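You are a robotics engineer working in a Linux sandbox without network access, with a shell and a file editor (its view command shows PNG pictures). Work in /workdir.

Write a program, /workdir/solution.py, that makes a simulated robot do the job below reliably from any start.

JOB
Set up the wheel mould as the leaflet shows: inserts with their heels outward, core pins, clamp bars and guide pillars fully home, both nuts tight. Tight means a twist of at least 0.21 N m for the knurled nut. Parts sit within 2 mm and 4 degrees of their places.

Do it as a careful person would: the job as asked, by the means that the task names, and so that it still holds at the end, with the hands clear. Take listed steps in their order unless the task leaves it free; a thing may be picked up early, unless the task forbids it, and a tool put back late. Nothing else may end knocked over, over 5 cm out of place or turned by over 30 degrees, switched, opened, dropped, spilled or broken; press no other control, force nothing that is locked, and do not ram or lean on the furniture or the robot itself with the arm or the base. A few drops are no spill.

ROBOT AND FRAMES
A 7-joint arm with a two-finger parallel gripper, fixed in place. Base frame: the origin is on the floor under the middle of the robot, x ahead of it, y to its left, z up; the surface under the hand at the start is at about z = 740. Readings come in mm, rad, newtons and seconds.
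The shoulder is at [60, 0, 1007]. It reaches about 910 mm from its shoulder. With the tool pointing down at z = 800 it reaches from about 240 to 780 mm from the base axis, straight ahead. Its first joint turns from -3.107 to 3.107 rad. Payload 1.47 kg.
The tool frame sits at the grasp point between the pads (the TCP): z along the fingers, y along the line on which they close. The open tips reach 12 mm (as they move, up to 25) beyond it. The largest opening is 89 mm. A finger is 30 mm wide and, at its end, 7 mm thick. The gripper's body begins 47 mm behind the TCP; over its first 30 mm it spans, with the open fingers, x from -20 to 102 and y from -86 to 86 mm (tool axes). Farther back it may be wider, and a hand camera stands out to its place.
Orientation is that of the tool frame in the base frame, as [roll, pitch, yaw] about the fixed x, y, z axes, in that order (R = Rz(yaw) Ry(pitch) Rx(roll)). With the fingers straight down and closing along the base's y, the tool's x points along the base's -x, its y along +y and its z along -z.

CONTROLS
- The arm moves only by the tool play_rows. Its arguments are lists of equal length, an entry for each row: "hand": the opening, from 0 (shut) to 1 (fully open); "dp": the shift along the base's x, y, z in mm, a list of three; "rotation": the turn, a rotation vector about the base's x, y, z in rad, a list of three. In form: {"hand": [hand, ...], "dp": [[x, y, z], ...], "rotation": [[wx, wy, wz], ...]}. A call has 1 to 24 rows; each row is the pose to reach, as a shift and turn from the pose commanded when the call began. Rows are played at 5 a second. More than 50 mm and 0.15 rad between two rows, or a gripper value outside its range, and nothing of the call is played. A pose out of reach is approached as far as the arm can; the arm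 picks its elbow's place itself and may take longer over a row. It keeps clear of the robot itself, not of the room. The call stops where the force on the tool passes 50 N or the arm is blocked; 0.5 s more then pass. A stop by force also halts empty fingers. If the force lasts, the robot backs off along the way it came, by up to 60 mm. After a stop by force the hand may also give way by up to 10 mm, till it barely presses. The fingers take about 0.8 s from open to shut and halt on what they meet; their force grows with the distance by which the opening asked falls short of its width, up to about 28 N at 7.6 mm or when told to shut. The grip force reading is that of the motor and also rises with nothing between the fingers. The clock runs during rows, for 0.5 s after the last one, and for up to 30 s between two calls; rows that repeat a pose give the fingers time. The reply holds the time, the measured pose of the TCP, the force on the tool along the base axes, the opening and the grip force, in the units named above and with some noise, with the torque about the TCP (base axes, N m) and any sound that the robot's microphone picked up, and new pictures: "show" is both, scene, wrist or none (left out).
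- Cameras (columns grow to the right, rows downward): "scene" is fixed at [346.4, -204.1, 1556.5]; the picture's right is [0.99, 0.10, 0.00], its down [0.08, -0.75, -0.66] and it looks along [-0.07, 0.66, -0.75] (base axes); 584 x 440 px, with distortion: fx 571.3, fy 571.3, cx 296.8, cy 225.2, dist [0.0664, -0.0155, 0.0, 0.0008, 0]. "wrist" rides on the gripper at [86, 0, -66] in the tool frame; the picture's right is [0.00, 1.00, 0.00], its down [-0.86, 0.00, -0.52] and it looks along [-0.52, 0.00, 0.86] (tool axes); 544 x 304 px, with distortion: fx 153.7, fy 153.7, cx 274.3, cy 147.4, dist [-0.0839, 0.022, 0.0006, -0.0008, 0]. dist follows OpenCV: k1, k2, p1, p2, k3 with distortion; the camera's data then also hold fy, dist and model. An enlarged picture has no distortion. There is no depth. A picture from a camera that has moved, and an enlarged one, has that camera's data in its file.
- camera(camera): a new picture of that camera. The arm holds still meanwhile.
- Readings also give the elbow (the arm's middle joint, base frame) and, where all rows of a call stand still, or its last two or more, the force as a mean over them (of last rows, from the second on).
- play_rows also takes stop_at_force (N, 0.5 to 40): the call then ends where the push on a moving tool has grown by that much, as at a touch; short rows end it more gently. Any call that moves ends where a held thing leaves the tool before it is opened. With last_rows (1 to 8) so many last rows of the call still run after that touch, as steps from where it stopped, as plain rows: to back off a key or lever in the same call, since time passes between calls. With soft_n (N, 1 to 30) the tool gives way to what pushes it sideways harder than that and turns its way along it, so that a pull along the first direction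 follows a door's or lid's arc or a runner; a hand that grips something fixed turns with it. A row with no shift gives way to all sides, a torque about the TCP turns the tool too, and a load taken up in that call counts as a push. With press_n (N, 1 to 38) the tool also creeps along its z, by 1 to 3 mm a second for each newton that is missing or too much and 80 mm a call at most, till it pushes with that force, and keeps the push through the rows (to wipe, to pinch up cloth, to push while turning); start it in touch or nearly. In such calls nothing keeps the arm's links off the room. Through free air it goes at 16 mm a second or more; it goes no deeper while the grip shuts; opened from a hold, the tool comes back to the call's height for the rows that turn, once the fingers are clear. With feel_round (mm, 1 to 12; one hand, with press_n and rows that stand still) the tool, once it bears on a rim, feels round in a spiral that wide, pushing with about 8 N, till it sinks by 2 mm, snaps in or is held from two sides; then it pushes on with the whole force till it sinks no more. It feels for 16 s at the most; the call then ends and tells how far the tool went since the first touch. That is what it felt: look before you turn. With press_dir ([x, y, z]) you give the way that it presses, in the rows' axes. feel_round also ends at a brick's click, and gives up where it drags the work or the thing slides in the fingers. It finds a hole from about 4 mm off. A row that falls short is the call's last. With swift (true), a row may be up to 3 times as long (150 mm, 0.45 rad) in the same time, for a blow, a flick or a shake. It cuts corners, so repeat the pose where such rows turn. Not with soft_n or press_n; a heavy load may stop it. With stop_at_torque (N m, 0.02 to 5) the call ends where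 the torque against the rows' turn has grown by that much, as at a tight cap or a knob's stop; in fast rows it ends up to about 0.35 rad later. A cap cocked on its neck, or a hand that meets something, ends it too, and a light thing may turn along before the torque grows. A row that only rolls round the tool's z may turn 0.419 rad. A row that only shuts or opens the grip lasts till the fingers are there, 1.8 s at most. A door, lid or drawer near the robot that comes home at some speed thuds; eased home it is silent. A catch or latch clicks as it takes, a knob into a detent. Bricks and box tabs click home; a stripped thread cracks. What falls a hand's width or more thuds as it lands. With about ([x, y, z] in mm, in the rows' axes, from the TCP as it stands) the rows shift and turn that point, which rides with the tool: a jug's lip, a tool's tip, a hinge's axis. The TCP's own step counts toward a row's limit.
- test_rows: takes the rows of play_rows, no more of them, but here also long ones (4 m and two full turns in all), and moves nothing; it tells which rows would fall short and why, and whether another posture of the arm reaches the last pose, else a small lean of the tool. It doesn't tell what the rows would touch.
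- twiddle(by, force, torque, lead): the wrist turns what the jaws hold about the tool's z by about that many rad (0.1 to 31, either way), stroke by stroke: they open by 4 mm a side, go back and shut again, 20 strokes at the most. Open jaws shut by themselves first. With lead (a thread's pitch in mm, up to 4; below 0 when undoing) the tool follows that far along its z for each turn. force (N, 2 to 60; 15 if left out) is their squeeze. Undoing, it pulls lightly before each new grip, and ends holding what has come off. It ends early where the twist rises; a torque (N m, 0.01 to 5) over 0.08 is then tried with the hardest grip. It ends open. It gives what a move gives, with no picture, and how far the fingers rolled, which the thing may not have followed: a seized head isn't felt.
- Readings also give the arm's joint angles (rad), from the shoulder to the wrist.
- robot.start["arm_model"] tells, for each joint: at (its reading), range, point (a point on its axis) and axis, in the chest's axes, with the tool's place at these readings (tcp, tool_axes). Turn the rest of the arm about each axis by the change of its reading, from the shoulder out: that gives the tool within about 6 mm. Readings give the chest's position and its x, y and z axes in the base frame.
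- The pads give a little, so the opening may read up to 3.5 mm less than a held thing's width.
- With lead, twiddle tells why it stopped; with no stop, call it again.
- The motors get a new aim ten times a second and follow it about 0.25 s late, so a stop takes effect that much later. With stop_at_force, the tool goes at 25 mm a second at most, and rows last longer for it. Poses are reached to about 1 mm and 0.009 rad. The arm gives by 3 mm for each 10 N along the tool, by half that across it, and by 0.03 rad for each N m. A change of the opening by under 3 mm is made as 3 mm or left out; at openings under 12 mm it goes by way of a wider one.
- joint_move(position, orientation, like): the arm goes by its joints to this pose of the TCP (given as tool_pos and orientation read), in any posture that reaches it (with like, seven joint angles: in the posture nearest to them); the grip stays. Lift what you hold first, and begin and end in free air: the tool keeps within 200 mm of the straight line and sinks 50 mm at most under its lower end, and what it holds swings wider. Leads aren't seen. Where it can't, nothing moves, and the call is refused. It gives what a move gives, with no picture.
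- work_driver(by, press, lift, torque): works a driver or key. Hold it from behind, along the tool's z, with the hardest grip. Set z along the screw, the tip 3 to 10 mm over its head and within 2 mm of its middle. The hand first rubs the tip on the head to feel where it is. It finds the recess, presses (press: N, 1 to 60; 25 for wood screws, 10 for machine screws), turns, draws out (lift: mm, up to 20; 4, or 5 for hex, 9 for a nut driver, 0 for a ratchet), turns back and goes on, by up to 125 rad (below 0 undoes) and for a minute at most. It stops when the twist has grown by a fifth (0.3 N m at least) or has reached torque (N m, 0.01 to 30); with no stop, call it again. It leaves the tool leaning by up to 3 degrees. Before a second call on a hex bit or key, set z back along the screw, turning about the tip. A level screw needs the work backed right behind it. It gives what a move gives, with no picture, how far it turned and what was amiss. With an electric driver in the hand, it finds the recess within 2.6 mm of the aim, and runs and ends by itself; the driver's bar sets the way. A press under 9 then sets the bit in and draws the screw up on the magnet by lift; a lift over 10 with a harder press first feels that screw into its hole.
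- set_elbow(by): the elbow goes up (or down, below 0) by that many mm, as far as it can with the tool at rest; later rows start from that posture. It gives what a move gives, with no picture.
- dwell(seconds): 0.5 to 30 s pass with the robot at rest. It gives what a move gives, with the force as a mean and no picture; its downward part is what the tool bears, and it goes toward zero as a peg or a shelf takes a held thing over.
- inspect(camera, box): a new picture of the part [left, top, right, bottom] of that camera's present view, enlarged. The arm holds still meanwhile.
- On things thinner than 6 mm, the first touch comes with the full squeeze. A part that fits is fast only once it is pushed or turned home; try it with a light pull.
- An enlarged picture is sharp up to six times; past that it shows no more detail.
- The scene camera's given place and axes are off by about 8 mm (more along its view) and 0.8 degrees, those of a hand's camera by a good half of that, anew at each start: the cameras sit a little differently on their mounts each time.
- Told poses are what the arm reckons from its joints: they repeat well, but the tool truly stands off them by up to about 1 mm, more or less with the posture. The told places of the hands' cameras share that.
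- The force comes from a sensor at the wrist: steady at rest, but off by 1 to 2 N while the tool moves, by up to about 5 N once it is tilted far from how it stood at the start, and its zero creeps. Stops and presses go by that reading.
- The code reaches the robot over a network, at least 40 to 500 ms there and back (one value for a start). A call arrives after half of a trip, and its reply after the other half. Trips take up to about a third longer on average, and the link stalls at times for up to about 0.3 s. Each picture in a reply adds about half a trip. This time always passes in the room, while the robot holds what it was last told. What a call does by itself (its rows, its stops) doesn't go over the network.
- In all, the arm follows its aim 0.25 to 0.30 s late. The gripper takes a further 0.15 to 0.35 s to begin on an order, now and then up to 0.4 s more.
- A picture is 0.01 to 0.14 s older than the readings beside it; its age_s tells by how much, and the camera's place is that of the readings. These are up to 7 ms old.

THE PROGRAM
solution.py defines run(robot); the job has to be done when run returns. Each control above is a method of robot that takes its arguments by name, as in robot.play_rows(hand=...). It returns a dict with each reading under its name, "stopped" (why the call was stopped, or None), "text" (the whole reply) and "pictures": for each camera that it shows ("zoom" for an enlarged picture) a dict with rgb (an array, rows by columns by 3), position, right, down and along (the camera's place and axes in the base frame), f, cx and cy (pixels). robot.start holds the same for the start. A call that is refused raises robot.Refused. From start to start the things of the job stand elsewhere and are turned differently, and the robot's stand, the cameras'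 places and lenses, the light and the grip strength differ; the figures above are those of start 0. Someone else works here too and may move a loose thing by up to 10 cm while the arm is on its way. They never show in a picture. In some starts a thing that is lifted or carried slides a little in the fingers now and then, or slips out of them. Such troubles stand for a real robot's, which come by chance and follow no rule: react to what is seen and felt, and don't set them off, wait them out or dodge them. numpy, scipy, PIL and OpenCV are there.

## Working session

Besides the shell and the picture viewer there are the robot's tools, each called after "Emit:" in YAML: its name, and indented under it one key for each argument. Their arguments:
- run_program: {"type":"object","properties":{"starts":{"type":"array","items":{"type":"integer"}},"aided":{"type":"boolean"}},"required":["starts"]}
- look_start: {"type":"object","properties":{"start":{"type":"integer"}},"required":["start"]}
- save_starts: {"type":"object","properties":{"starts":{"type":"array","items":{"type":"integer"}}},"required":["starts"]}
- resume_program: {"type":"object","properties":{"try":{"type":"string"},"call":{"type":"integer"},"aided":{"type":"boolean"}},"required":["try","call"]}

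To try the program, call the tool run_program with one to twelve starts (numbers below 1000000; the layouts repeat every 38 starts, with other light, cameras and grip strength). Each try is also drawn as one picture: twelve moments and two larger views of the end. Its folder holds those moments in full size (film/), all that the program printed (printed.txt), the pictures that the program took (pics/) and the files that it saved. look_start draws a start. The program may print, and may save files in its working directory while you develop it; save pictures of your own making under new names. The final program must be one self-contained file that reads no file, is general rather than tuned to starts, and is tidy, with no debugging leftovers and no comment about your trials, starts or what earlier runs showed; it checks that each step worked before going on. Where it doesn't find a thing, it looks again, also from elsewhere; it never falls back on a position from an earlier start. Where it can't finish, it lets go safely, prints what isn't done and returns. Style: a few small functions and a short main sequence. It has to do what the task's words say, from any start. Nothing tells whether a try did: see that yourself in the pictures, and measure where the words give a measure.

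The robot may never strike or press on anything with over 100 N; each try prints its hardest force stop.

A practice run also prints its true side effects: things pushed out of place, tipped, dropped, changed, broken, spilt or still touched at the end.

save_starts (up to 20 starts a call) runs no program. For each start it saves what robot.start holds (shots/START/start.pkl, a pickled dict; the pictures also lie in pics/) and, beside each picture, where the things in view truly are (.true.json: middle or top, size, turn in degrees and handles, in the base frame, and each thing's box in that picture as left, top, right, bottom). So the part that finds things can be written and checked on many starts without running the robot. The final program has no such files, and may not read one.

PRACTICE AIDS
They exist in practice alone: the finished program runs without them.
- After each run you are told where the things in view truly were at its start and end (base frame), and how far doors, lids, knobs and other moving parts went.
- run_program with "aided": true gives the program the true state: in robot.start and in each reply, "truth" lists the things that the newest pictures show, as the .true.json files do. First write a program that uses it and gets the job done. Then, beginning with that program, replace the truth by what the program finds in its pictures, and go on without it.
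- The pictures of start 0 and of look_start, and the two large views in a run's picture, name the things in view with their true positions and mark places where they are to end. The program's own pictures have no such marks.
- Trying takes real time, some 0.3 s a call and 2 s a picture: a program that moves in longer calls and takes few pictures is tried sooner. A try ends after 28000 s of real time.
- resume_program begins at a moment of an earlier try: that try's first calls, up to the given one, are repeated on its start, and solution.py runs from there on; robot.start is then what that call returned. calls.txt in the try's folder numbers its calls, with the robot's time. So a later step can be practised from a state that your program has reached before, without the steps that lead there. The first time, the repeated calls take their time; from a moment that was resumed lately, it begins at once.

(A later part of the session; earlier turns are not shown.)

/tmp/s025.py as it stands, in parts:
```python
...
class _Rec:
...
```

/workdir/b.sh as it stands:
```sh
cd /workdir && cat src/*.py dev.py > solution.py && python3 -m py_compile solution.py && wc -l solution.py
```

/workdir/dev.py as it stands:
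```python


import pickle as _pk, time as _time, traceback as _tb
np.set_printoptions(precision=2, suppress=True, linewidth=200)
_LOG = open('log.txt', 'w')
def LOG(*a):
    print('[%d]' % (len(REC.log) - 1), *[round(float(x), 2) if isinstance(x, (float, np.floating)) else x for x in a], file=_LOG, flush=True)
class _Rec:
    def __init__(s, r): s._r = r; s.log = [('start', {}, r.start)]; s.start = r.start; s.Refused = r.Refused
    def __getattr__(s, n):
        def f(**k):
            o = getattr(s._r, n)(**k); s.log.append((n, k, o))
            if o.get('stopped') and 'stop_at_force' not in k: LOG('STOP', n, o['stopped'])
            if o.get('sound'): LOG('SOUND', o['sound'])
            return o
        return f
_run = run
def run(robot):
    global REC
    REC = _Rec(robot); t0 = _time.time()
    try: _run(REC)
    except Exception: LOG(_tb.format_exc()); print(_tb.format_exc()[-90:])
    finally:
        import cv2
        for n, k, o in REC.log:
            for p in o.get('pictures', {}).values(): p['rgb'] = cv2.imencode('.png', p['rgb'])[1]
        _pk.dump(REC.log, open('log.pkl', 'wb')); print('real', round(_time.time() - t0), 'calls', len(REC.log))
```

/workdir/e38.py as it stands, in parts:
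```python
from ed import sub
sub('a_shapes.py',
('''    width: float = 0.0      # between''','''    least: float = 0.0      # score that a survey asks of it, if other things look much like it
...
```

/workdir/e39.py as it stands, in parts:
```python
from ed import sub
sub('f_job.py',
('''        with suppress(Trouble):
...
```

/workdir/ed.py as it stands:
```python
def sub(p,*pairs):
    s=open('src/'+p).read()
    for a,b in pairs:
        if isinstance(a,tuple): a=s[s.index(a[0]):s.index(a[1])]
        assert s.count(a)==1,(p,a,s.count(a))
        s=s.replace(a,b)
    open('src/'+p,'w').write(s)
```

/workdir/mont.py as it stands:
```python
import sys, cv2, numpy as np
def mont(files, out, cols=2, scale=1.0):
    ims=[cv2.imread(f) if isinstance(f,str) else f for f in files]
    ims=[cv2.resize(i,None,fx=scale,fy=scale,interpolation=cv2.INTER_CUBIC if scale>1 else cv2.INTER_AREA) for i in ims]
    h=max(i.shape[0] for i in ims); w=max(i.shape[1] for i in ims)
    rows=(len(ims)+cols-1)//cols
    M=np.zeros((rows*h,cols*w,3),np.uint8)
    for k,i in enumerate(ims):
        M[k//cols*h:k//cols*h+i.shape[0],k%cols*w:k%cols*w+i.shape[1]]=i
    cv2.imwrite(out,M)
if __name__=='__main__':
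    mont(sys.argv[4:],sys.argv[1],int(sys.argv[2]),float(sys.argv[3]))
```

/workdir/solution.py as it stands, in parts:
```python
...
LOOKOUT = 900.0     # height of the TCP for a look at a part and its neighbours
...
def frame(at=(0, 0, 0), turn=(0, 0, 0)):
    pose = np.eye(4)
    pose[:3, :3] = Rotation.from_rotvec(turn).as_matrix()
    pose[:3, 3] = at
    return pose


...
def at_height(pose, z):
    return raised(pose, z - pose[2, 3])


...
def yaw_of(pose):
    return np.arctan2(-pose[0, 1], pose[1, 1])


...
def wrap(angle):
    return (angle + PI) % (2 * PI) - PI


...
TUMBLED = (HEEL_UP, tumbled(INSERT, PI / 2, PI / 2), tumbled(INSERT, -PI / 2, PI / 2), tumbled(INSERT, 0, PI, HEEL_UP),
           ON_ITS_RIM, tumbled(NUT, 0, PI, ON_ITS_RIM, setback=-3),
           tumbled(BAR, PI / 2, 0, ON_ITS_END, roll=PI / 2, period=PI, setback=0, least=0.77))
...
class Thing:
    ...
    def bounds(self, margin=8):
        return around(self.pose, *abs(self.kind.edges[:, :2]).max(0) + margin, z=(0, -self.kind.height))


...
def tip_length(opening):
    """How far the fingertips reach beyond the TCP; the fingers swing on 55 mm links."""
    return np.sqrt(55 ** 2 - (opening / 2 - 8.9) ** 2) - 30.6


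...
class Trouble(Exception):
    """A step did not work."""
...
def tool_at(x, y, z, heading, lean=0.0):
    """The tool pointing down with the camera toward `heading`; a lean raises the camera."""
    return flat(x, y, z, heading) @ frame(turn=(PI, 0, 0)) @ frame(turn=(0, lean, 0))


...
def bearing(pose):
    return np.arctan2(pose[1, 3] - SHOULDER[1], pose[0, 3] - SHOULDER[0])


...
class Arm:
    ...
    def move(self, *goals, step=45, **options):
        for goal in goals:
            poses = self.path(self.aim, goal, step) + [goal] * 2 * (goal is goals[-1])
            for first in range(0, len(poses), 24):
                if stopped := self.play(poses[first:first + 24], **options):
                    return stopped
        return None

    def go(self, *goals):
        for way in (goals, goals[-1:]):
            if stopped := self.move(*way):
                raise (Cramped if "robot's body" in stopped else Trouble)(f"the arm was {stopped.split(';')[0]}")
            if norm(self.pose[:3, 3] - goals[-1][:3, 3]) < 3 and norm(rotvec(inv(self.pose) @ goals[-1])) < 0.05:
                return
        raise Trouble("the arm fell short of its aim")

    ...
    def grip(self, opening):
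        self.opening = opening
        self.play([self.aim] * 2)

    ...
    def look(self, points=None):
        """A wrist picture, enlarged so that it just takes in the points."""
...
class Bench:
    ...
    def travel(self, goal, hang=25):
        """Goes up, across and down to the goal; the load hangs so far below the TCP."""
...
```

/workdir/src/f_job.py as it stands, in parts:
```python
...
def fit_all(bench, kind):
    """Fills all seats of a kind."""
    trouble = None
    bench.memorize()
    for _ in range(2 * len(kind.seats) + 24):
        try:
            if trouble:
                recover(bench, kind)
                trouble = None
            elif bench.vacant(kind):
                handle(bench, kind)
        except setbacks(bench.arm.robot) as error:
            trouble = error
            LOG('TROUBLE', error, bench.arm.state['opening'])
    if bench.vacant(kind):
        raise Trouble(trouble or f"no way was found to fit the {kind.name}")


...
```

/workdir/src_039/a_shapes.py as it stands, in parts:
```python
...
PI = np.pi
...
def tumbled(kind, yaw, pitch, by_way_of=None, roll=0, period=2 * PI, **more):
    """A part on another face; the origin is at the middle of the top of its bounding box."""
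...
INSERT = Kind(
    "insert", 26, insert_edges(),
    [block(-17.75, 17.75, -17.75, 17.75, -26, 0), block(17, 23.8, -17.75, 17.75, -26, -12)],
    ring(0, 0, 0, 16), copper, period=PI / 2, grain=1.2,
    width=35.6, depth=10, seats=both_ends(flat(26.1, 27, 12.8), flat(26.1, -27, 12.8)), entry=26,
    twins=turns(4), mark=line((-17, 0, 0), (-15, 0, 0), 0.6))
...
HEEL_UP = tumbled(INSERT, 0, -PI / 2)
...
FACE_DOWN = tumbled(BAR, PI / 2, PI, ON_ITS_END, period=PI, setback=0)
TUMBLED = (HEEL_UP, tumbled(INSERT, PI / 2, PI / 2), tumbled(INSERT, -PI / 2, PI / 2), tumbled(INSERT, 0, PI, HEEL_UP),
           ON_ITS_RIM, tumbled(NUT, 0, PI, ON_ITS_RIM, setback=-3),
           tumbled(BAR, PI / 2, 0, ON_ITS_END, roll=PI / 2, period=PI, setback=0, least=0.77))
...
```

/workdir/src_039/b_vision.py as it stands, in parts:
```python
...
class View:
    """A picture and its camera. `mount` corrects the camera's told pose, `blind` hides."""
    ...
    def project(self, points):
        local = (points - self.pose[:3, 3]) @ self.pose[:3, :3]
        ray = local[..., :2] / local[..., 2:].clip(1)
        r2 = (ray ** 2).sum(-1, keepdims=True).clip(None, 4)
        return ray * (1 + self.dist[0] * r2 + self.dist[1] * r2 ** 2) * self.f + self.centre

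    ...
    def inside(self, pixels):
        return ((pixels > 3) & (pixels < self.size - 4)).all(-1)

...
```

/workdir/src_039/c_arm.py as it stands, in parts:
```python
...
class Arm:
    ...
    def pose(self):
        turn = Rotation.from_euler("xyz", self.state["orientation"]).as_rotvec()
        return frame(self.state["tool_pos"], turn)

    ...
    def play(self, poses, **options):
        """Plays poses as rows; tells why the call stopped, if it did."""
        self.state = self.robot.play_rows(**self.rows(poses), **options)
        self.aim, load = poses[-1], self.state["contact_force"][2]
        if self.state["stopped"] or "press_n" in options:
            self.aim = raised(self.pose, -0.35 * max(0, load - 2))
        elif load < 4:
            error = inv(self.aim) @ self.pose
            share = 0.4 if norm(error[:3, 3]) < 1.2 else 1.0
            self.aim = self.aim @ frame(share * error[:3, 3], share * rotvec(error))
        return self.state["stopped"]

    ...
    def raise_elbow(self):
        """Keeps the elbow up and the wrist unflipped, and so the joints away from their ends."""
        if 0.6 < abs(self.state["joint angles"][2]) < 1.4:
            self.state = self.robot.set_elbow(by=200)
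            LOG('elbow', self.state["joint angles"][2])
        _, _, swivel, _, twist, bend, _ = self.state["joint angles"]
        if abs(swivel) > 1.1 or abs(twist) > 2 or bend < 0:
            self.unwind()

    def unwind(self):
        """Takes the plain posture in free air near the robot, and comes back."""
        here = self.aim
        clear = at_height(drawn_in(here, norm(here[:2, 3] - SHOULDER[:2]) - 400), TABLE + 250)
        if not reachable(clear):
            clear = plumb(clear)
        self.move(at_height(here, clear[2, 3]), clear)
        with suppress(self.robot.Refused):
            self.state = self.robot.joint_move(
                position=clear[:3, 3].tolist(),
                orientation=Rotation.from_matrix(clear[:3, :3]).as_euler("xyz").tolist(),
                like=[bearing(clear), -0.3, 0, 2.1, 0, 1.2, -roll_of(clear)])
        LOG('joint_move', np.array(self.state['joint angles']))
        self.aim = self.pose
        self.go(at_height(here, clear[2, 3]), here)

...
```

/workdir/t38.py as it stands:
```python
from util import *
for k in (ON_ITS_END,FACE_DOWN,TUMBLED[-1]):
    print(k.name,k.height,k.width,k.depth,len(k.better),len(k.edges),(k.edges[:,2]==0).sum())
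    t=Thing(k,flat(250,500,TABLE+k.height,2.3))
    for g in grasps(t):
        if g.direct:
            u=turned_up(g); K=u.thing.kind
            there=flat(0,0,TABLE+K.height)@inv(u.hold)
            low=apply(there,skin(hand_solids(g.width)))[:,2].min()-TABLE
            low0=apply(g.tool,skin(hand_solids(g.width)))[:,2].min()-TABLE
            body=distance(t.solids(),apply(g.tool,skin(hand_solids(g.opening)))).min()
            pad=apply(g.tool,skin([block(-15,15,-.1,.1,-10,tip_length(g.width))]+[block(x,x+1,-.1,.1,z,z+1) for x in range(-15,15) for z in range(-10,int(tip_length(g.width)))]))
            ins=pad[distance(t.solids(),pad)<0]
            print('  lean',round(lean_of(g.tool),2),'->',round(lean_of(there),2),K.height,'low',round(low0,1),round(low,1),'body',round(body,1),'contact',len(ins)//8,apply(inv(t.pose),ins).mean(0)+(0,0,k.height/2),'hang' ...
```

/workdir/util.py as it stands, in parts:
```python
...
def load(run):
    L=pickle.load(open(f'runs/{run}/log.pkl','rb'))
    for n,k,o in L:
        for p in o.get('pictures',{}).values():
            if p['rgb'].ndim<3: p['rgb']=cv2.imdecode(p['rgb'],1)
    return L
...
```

View /workdir/runs/039_start1016/film.png

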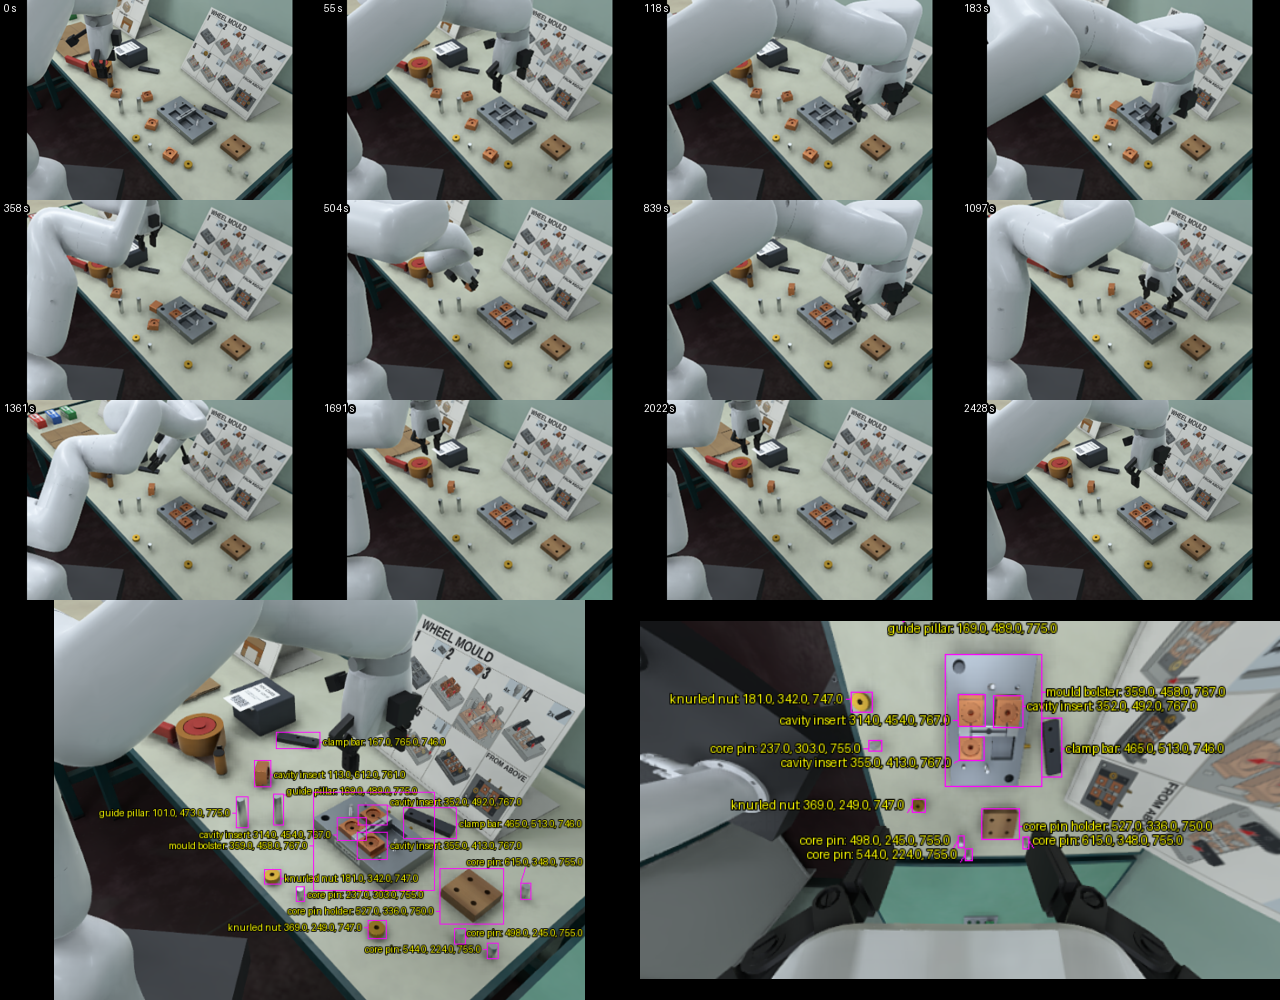

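```bash
cd /workdir; awk '{print $4}' runs/039_start1016/calls.txt | sed -e 's/play_rows/p/; s/inspect/i/; s/camera/c/; s/set_elbow/E/; s/joint_move/J/' | tr -d '\n' | fold -w 100; echo; sed -n 1,2p runs/039_start1016/calls.txt; ls runs/039_start1016/pics/*.png | wc -l; cat cr2.py
```

```text
pipipipipipipEpicpicpEicEpEicEppEicEpicpicpicpppEipipEiEpEiEppEiEpipipippiipppippppppppppipEiEpEiEpE
iEppEiEpipipipppiipppippppEppiippiipppppppippppiippEpippppEppppppipEipipippipipipippiipppipppppiippi
ipppppppipppiipppipppppiippiipppppppipppiipppipppppppppppppiipppippppppppppppppipppipipipippipipipip
ppppipppipipipEiEppEipipipipppipppipEiEpEiEpEiEppEiEpipipippEpppppppipipipEiEppipipipippiipppppipppp
pppipipEiEpEiEppEiEpipipipppipppEipEiEpEiEpEiEppEiEpipipippEpppppppipipipEiEppEiEpipipippipppEipipip
ippipipipipppipppipipipippipipipipppppppppipEiEpEiEpEiEppEiEpipipippipppEipipipEiEppEipipipipppipppi
pEiEpEiEpEiEppEiEpipipipppppiipppipppppppEipipipEiEppipipipipppipppipipEiEpEiEppEiEpipipippppppppppE
ipEiEpEiEpEiEppEiEpipipippiippipppppppppppppipppipEiEpEiEpEiEppEiEpipipipppppipppEipipipippipipipipp
pipppipipipEiEppipipipipppppppppEipipEiEpEiEppEiEpipipippiippipppppppppppppiipppipppppppEipipipEiEpp
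EiEpipipippEpipppEipEiEpEiEpEiEppEiEpipipippEpppppppipipipEiEppipipipippiippipppppppppppppiipppipppp
pppipipEiEpEiEppEiEpipipipppipppEiEpEiEpEiEpEiEppEiEpipipippEpppppppipipipEiEppEiEpipipipp
1 8.9 s play_rows
2 9.1 s inspect
319
# crops of the first zoom pictures after given calls that show a point
from util import *
rows=[]
for a in sys.argv[1:]:
    run,p,c=a.split(':'); p=np.array(eval(p),float); V=[v for v in views_of(run,mount_of(run)[0]) if v.n=='inspect' and v.call>=int(c) and v.inside(v.project(p))][:5]; row=[]
    for v in V:
        u=v.project(p); r=55*v.f/norm(p-v.pose[:3,3]); M=np.array([[110/r,0,110-110/r*u[0]],[0,110/r,110-110/r*u[1]]])
        im=cv2.warpAffine(v.rgb[...,::-1].copy(),M,(220,220),flags=cv2.INTER_CUBIC); cv2.putText(im,str(v.call),(2,12),0,.4,(0,0,255)); row.append(im)
    rows.append(np.hstack(row+[np.zeros((220,220,3),np.uint8)]*(5-len(row))))
cv2.imwrite('v/a.png',np.vstack(rows))
```

```bash
cd /workdir; cat > t40.py <<'E'
from util import *
run='039_start1016'; p=np.array([113,612,761.]); out=[]
fs=sorted(glob.glob(f'runs/{run}/pics/*_zoom.png'),key=lambda f:int(f.split('/')[-1].split('_')[0]))
for f in fs[-120:]:
    j=json.load(open(f[:-4]+'.json')); j=j.get('camera',j); j['rgb']=cv2.imread(f)[...,::-1].copy(); v=View(j)
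    if v.inside(v.project(p)):
        u=v.project(p); r=45*v.f/norm(p-v.pose[:3,3]); M=np.array([[100/r,0,100-100/r*u[0]],[0,100/r,100-100/r*u[1]]])
        im=cv2.warpAffine(v.rgb[...,::-1].copy(),M,(200,200),flags=cv2.INTER_CUBIC); cv2.putText(im,f.split('/')[-1][:4],(2,12),0,.4,(0,0,255)); out.append((r,im))
print(len(out))
ims=[im for r,im in out[-12:]]
cv2.imwrite('v/a.png',np.vstack([np.hstack(ims[i:i+6]) for i in (0,6)]))
E
python3 t40.py
```

```text
54
```

View /workdir/v/a.png

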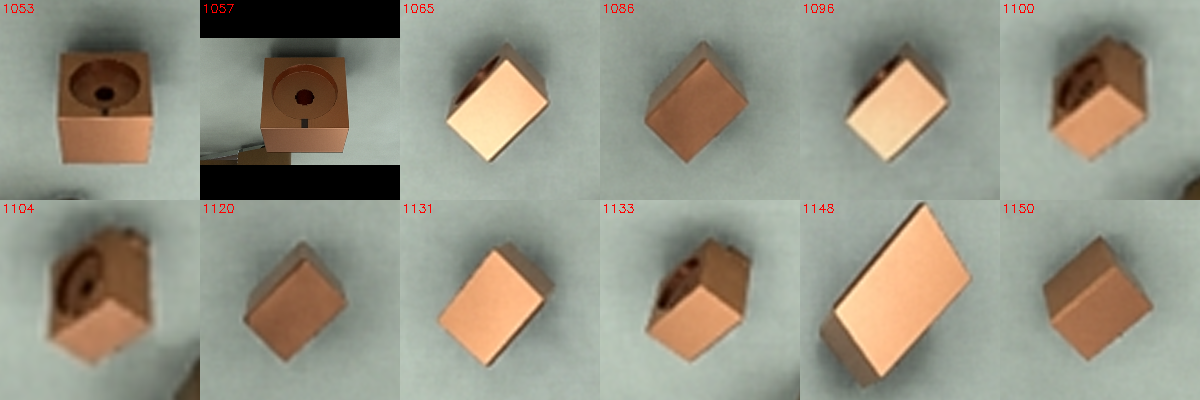

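```bash
cd /workdir; cat > e40.py <<'E'
from ed import sub
sub('a_shapes.py',
('''TUMBLED = (HEEL_UP, tumbled(INSERT, PI / 2, PI / 2), tumbled(INSERT, -PI / 2, PI / 2), tumbled(INSERT, 0, PI, HEEL_UP),
''','''TUMBLED = (HEEL_UP, tumbled(INSERT, 0, PI, HEEL_UP), *(tumbled(INSERT, yaw, PI / 2) for yaw in (0, PI / 2, -PI / 2)),
'''))
E
python3 e40.py; cat > exp7.py <<'E'

_init = _Rec.__init__
def _init2(s, r):
    _init(s, r); s.start = r.camera(camera='wrist')
_Rec.__init__ = _init2
_fit_all = fit_all
def fit_all(bench, kind):
    if kind is INSERT: _fit_all(bench, kind)
E
sh b.sh; cat exp7.py >> solution.py; awk '$2>832 && $2<842' runs/039_start1016/calls.txt; sed -i 's/for k in (ON_ITS_END,FACE_DOWN,TUMBLED\[-1\])/for k in (HEEL_UP,TUMBLED[2])/' t38.py; python3 t38.py
```

```text
1594 solution.py
412 832.7 s set_elbow
413 832.8 s inspect
414 833.9 s set_elbow
415 839.5 s play_rows
416 841.6 s play_rows
tumbled insert 42.0 36.0 32.0 1 274 36
  lean 0.96 -> 0.61 26 low 2.0 4.2 body 3.7 contact 442 [-5.44  0.    0.64] hang 30 33.64700890683173
  lean 0.61 -> 0.96 26 low 2.0 1.2 body 3.7 contact 518 [-3.94  0.    0.64] hang 30 35.770092384866416
tumbled insert 42.00000000000001 36.0 32.00000000000001 1 274 46
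  lean 0.61 -> 0.96 26 low 2.0 1.2 body 3.7 contact 574 [4.22 0.   2.9 ] hang 30 30
  lean 0.96 -> 0.61 26 low 2.0 4.2 body 3.7 contact 453 [5.56 0.   2.17] hang 30 30
```

Emit:
resume_program:
  try: "039_start1016"
  call: 416

```text
start 1016: the program ran to its end; ended at 842 s after 1 calls; force stops 0; side effects: none; picture: runs/040_start1016/film.png
truly, at the start (base frame, mm): cavity insert middle [310.0, 278.0, 753.0], turned -31.0 degrees; core pin middle [615.0, 348.0, 755.0], turned -42.0 degrees; cavity insert middle [228.0, 411.0, 753.0], turned 166.0 degrees; core pin middle [498.0, 245.0, 755.0], turned -84.0 degrees; cavity insert middle [187.0, 566.0, 753.0], turned -154.0 degrees; core pin middle [544.0, 224.0, 755.0], turned 58.0 degrees; cavity insert middle [55.0, 575.0, 753.0], turned 175.0 degrees; core pin middle [237.0, 303.0, 755.0], turned 164.0 degrees; clamp bar middle [167.0, 765.0, 746.0], turned 78.0 degrees; guide pillar middle [169.0, 489.0, 775.0], turned -37.0 degrees; clamp bar middle [465.0, 513.0, 746.0], turned -118.0 degrees; guide pillar middle [101.0, 473.0, 775.0], turned -84.0 degrees; knurled nut middle [181.0, 342.0, 747.0], turned 67.0 degrees; knurled nut middle [369.0, 249.0, 747.0], turned -169.0 degrees; mould bolster middle [359.0, 458.0, 767.0], turned -45.0 degrees; red tape gun middle [-90.0, 737.0, 769.0], turned -25.0 degrees
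truly, at the end (base frame, mm): cavity insert middle [314.0, 454.0, 767.0], turned 135.0 degrees; core pin middle [615.0, 348.0, 755.0], turned -42.0 degrees; cavity insert middle [355.0, 413.0, 767.0], turned -45.0 degrees; core pin middle [498.0, 245.0, 755.0], turned -84.0 degrees; cavity insert middle [203.0, 604.0, 761.0], turned -180.0 degrees; core pin middle [544.0, 224.0, 755.0], turned 58.0 degrees; cavity insert middle [352.0, 492.0, 767.0], turned 135.0 degrees; core pin middle [237.0, 303.0, 755.0], turned 164.0 degrees; clamp bar middle [167.0, 765.0, 746.0], turned 78.0 degrees; guide pillar middle [169.0, 489.0, 775.0], turned -37.0 degrees; clamp bar middle [465.0, 513.0, 746.0], turned -118.0 degrees; guide pillar middle [101.0, 473.0, 775.0], turned -84.0 degrees; knurled nut middle [181.0, 342.0, 747.0], turned 67.0 degrees; knurled nut middle [369.0, 249.0, 747.0], turned -169.0 degrees; core pin holder middle [527.0, 336.0, 750.0], turned -45.0 degrees; mould bolster middle [359.0, 458.0, 767.0], turned -45.0 degrees
)
                                      ~~~~~~~~~~^^^^^^^^^^^^^^^
KeyError: 'orientation'

real 0 calls 1
```

```bash
cd /workdir; sed -i "s/s.start = r.camera(camera='wrist')/s.start = {**r.start, 'pictures': r.camera(camera='wrist')['pictures']}/" exp7.py; sh b.sh; cat exp7.py >> solution.py
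```

```text
1594 solution.py
```

Emit:
resume_program:
  try: "039_start1016"
  call: 416

```text
start 1016: the program ran to its end; ended at 1157 s after 171 calls; force stops 0; side effects: none; picture: runs/041_start1016/film.png
truly, at the start (base frame, mm): cavity insert middle [310.0, 278.0, 753.0], turned -31.0 degrees; core pin middle [615.0, 348.0, 755.0], turned -42.0 degrees; cavity insert middle [228.0, 411.0, 753.0], turned 166.0 degrees; core pin middle [498.0, 245.0, 755.0], turned -84.0 degrees; cavity insert middle [187.0, 566.0, 753.0], turned -154.0 degrees; core pin middle [544.0, 224.0, 755.0], turned 58.0 degrees; cavity insert middle [55.0, 575.0, 753.0], turned 175.0 degrees; core pin middle [237.0, 303.0, 755.0], turned 164.0 degrees; clamp bar middle [167.0, 765.0, 746.0], turned 78.0 degrees; guide pillar middle [169.0, 489.0, 775.0], turned -37.0 degrees; clamp bar middle [465.0, 513.0, 746.0], turned -118.0 degrees; guide pillar middle [101.0, 473.0, 775.0], turned -84.0 degrees; knurled nut middle [181.0, 342.0, 747.0], turned 67.0 degrees; knurled nut middle [369.0, 249.0, 747.0], turned -169.0 degrees; mould bolster middle [359.0, 458.0, 767.0], turned -45.0 degrees; red tape gun middle [-90.0, 737.0, 769.0], turned -25.0 degrees
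truly, at the end (base frame, mm): cavity insert middle [314.0, 454.0, 767.0], turned 135.0 degrees; core pin middle [615.0, 348.0, 755.0], turned -42.0 degrees; cavity insert middle [355.0, 413.0, 767.0], turned -45.0 degrees; core pin middle [498.0, 245.0, 755.0], turned -84.0 degrees; cavity insert middle [393.0, 451.0, 767.0], turned -45.0 degrees; core pin middle [544.0, 224.0, 755.0], turned 58.0 degrees; cavity insert middle [352.0, 492.0, 767.0], turned 135.0 degrees; core pin middle [237.0, 303.0, 755.0], turned 164.0 degrees; clamp bar middle [167.0, 765.0, 746.0], turned 78.0 degrees; guide pillar middle [169.0, 489.0, 775.0], turned -37.0 degrees; clamp bar middle [465.0, 513.0, 746.0], turned -118.0 degrees; guide pillar middle [101.0, 473.0, 775.0], turned -84.0 degrees; knurled nut middle [181.0, 342.0, 747.0], turned 67.0 degrees; knurled nut middle [369.0, 249.0, 747.0], turned -169.0 degrees; mould bolster middle [359.0, 458.0, 767.0], turned -45.0 degrees; core pin holder middle [527.0, 336.0, 750.0], turned -45.0 degrees
The wheel mould is set up.
real 234 calls 171
```

```bash
cd /workdir; grep -E "TROUBLE|STOP|GRASP|set |straddle|stray|feel|survey|sight" runs/041_start1016/log.txt | cut -c1-120
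```

```text
[51] survey 11 ['pin0.84', 'nut0.81', 'bar0.81', 'bar0.80']
[72] TROUBLE no insert is to be seen 88.9
[98] survey 12 ['nut0.83', 'lar0.79', 'pin0.77', 'ert0.84']
[124] sight 0.99 [-1.49 -0.07] -0.0
[125] GRASP tumbled insert 17.34 False [201.12 602.75] -1.32 0.61 16.17 0.0
[129] sight 0.93 [-1.18  0.14] 0.0
[137] set True -0.85
[143] sight 0.97 [ 0.04 -0.03] -0.0
[144] GRASP insert 17.33 True [202.52 602.15] -1.34 0.0 42.19 0.0
[148] sight 0.89 [-0.38  0.2 ] 0.0
```

```bash
cd /workdir; cat > exp8.py <<'E'

_take = take
_ONCE = [1]
def take(bench, grasp):
    t, arm = grasp.thing, bench.arm
    if _ONCE[0] and t.kind is TUMBLED[2]:
        _ONCE[0] = 0
        arm.grip(0)
        d = t.pose[:3, 0]
        heading = min((yaw_of(t.pose) + k * PI / 2 for k in (1, -1)), key=lambda h: abs(wrap(h - bearing(t.pose))))
        p = t.pose[:3, 3] - d * 32 + (0, 0, tip_length(0) - 5)
        bench.travel(tool_at(*p, heading))
        arm.move(frame(d * 22) @ arm.aim, step=1)
        arm.go(at_height(arm.aim, LOOKOUT))
        arm.look(t.bounds(25))
        bench.loose.remove(t)
        raise Trouble('deliberate nudge')
    _take(bench, grasp)
_recover = recover
_N = [0]
def recover(bench, kind):
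    _N[0] += 1
    if _N[0] > 7: raise KeyError('enough')
    _recover(bench, kind)
E
sh b.sh; cat exp7.py exp8.py >> solution.py; python3 -m py_compile solution.py
```

```text
1594 solution.py
```

Emit:
resume_program:
  try: "039_start1016"
  call: 416

```text
start 1016: the program ran to its end; ended at 1356 s after 250 calls; force stops 0; side effects: none; picture: runs/042_start1016/film.png
truly, at the start (base frame, mm): cavity insert middle [310.0, 278.0, 753.0], turned -31.0 degrees; core pin middle [615.0, 348.0, 755.0], turned -42.0 degrees; cavity insert middle [228.0, 411.0, 753.0], turned 166.0 degrees; core pin middle [498.0, 245.0, 755.0], turned -84.0 degrees; cavity insert middle [187.0, 566.0, 753.0], turned -154.0 degrees; core pin middle [544.0, 224.0, 755.0], turned 58.0 degrees; cavity insert middle [55.0, 575.0, 753.0], turned 175.0 degrees; core pin middle [237.0, 303.0, 755.0], turned 164.0 degrees; clamp bar middle [167.0, 765.0, 746.0], turned 78.0 degrees; guide pillar middle [169.0, 489.0, 775.0], turned -37.0 degrees; clamp bar middle [465.0, 513.0, 746.0], turned -118.0 degrees; guide pillar middle [101.0, 473.0, 775.0], turned -84.0 degrees; knurled nut middle [181.0, 342.0, 747.0], turned 67.0 degrees; knurled nut middle [369.0, 249.0, 747.0], turned -169.0 degrees; mould bolster middle [359.0, 458.0, 767.0], turned -45.0 degrees; red tape gun middle [-90.0, 737.0, 769.0], turned -25.0 degrees
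truly, at the end (base frame, mm): cavity insert middle [314.0, 454.0, 767.0], turned 135.0 degrees; core pin middle [615.0, 348.0, 755.0], turned -42.0 degrees; cavity insert middle [355.0, 413.0, 767.0], turned -45.0 degrees; core pin middle [498.0, 245.0, 755.0], turned -84.0 degrees; cavity insert middle [393.0, 451.0, 767.0], turned -45.0 degrees; core pin middle [544.0, 224.0, 755.0], turned 58.0 degrees; cavity insert middle [352.0, 492.0, 767.0], turned 135.0 degrees; core pin middle [237.0, 303.0, 755.0], turned 164.0 degrees; clamp bar middle [167.0, 765.0, 746.0], turned 78.0 degrees; guide pillar middle [169.0, 489.0, 775.0], turned -37.0 degrees; clamp bar middle [465.0, 513.0, 746.0], turned -118.0 degrees; guide pillar middle [101.0, 473.0, 775.0], turned -84.0 degrees; knurled nut middle [181.0, 342.0, 747.0], turned 67.0 degrees; knurled nut middle [369.0, 249.0, 747.0], turned -169.0 degrees; mould bolster middle [359.0, 458.0, 767.0], turned -45.0 degrees; core pin holder middle [527.0, 336.0, 750.0], turned -45.0 degrees
The wheel mould is set up.
real 426 calls 250
```

```bash
cd /workdir; grep -E "TROUBLE|STOP|GRASP|set |straddle|stray|feel|survey|sight" runs/042_start1016/log.txt | cut -c1-120; c=$(grep "deliberate nudge" runs/042_start1016/log.txt | sed 's/\[\([0-9]*\).*/\1/'); python3 cr2.py 042_start1016:203,604,761:$c
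```

```text
[51] survey 11 ['lar0.78', 'nut0.76', 'bar0.75', 'bar0.72']
[72] TROUBLE no insert is to be seen 88.9
[98] survey 12 ['pin0.80', 'nut0.80', 'pin0.69', 'ert0.79']
[125] sight 0.99 [-1.61 -0.34] -0.0
[126] GRASP tumbled insert 17.34 False [201.14 602.66] -1.32 0.61 16.54 0.0
[133] TROUBLE deliberate nudge 0.0
[153] survey 12 ['der0.80', 'bar0.80', 'bar0.79', 'ert0.71']
[159] sight 0.78 [-1.1  -0.05] 0.0
[160] GRASP tumbled insert 17.36 False [227.77 603.09] -1.27 0.61 16.98 0.0
[164] sight 0.71 [-1.35  0.07] -0.0
[172] set True -2.17
[178] sight 0.52 [-0.56 -1.25] -0.0
[178] TROUBLE the tumbled insert is not where it was 42.9
[197] survey 12 ['lar0.83', 'bar0.79', 'nut0.79', 'ert0.76']
[203] sight 1.0 [-1.85 -0.4 ] -0.0
[204] GRASP tumbled insert 17.34 False [201.96 601.08] -1.33 0.61 13.2 0.0
[208] sight 0.98 [-1.12  0.35] 0.0
[216] set True -0.86
[222] sight 0.96 [ 0.62 -0.39] -0.01
[223] GRASP insert 17.33 True [203.14 601.97] -1.34 0.0 42.17 0.0
[227] sight 0.92 [-1.12  0.1 ] 0.0
```

View /workdir/v/a.png

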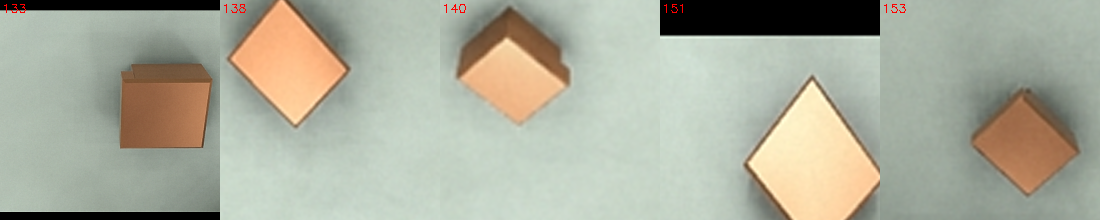

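```bash
cd /workdir; cat > e41.py <<'E'
from ed import sub
sub('f_job.py',
('''            if trouble:
                recover(bench, kind)
''','''            if trouble:
                print(f"Looking again, as {trouble}.")
                recover(bench, kind)
'''))
E
python3 e41.py; cp -r src src_043; python3 clean.py; cp solution.py sol_043_clean.py
```

```text
1545 lines; longest 120
```

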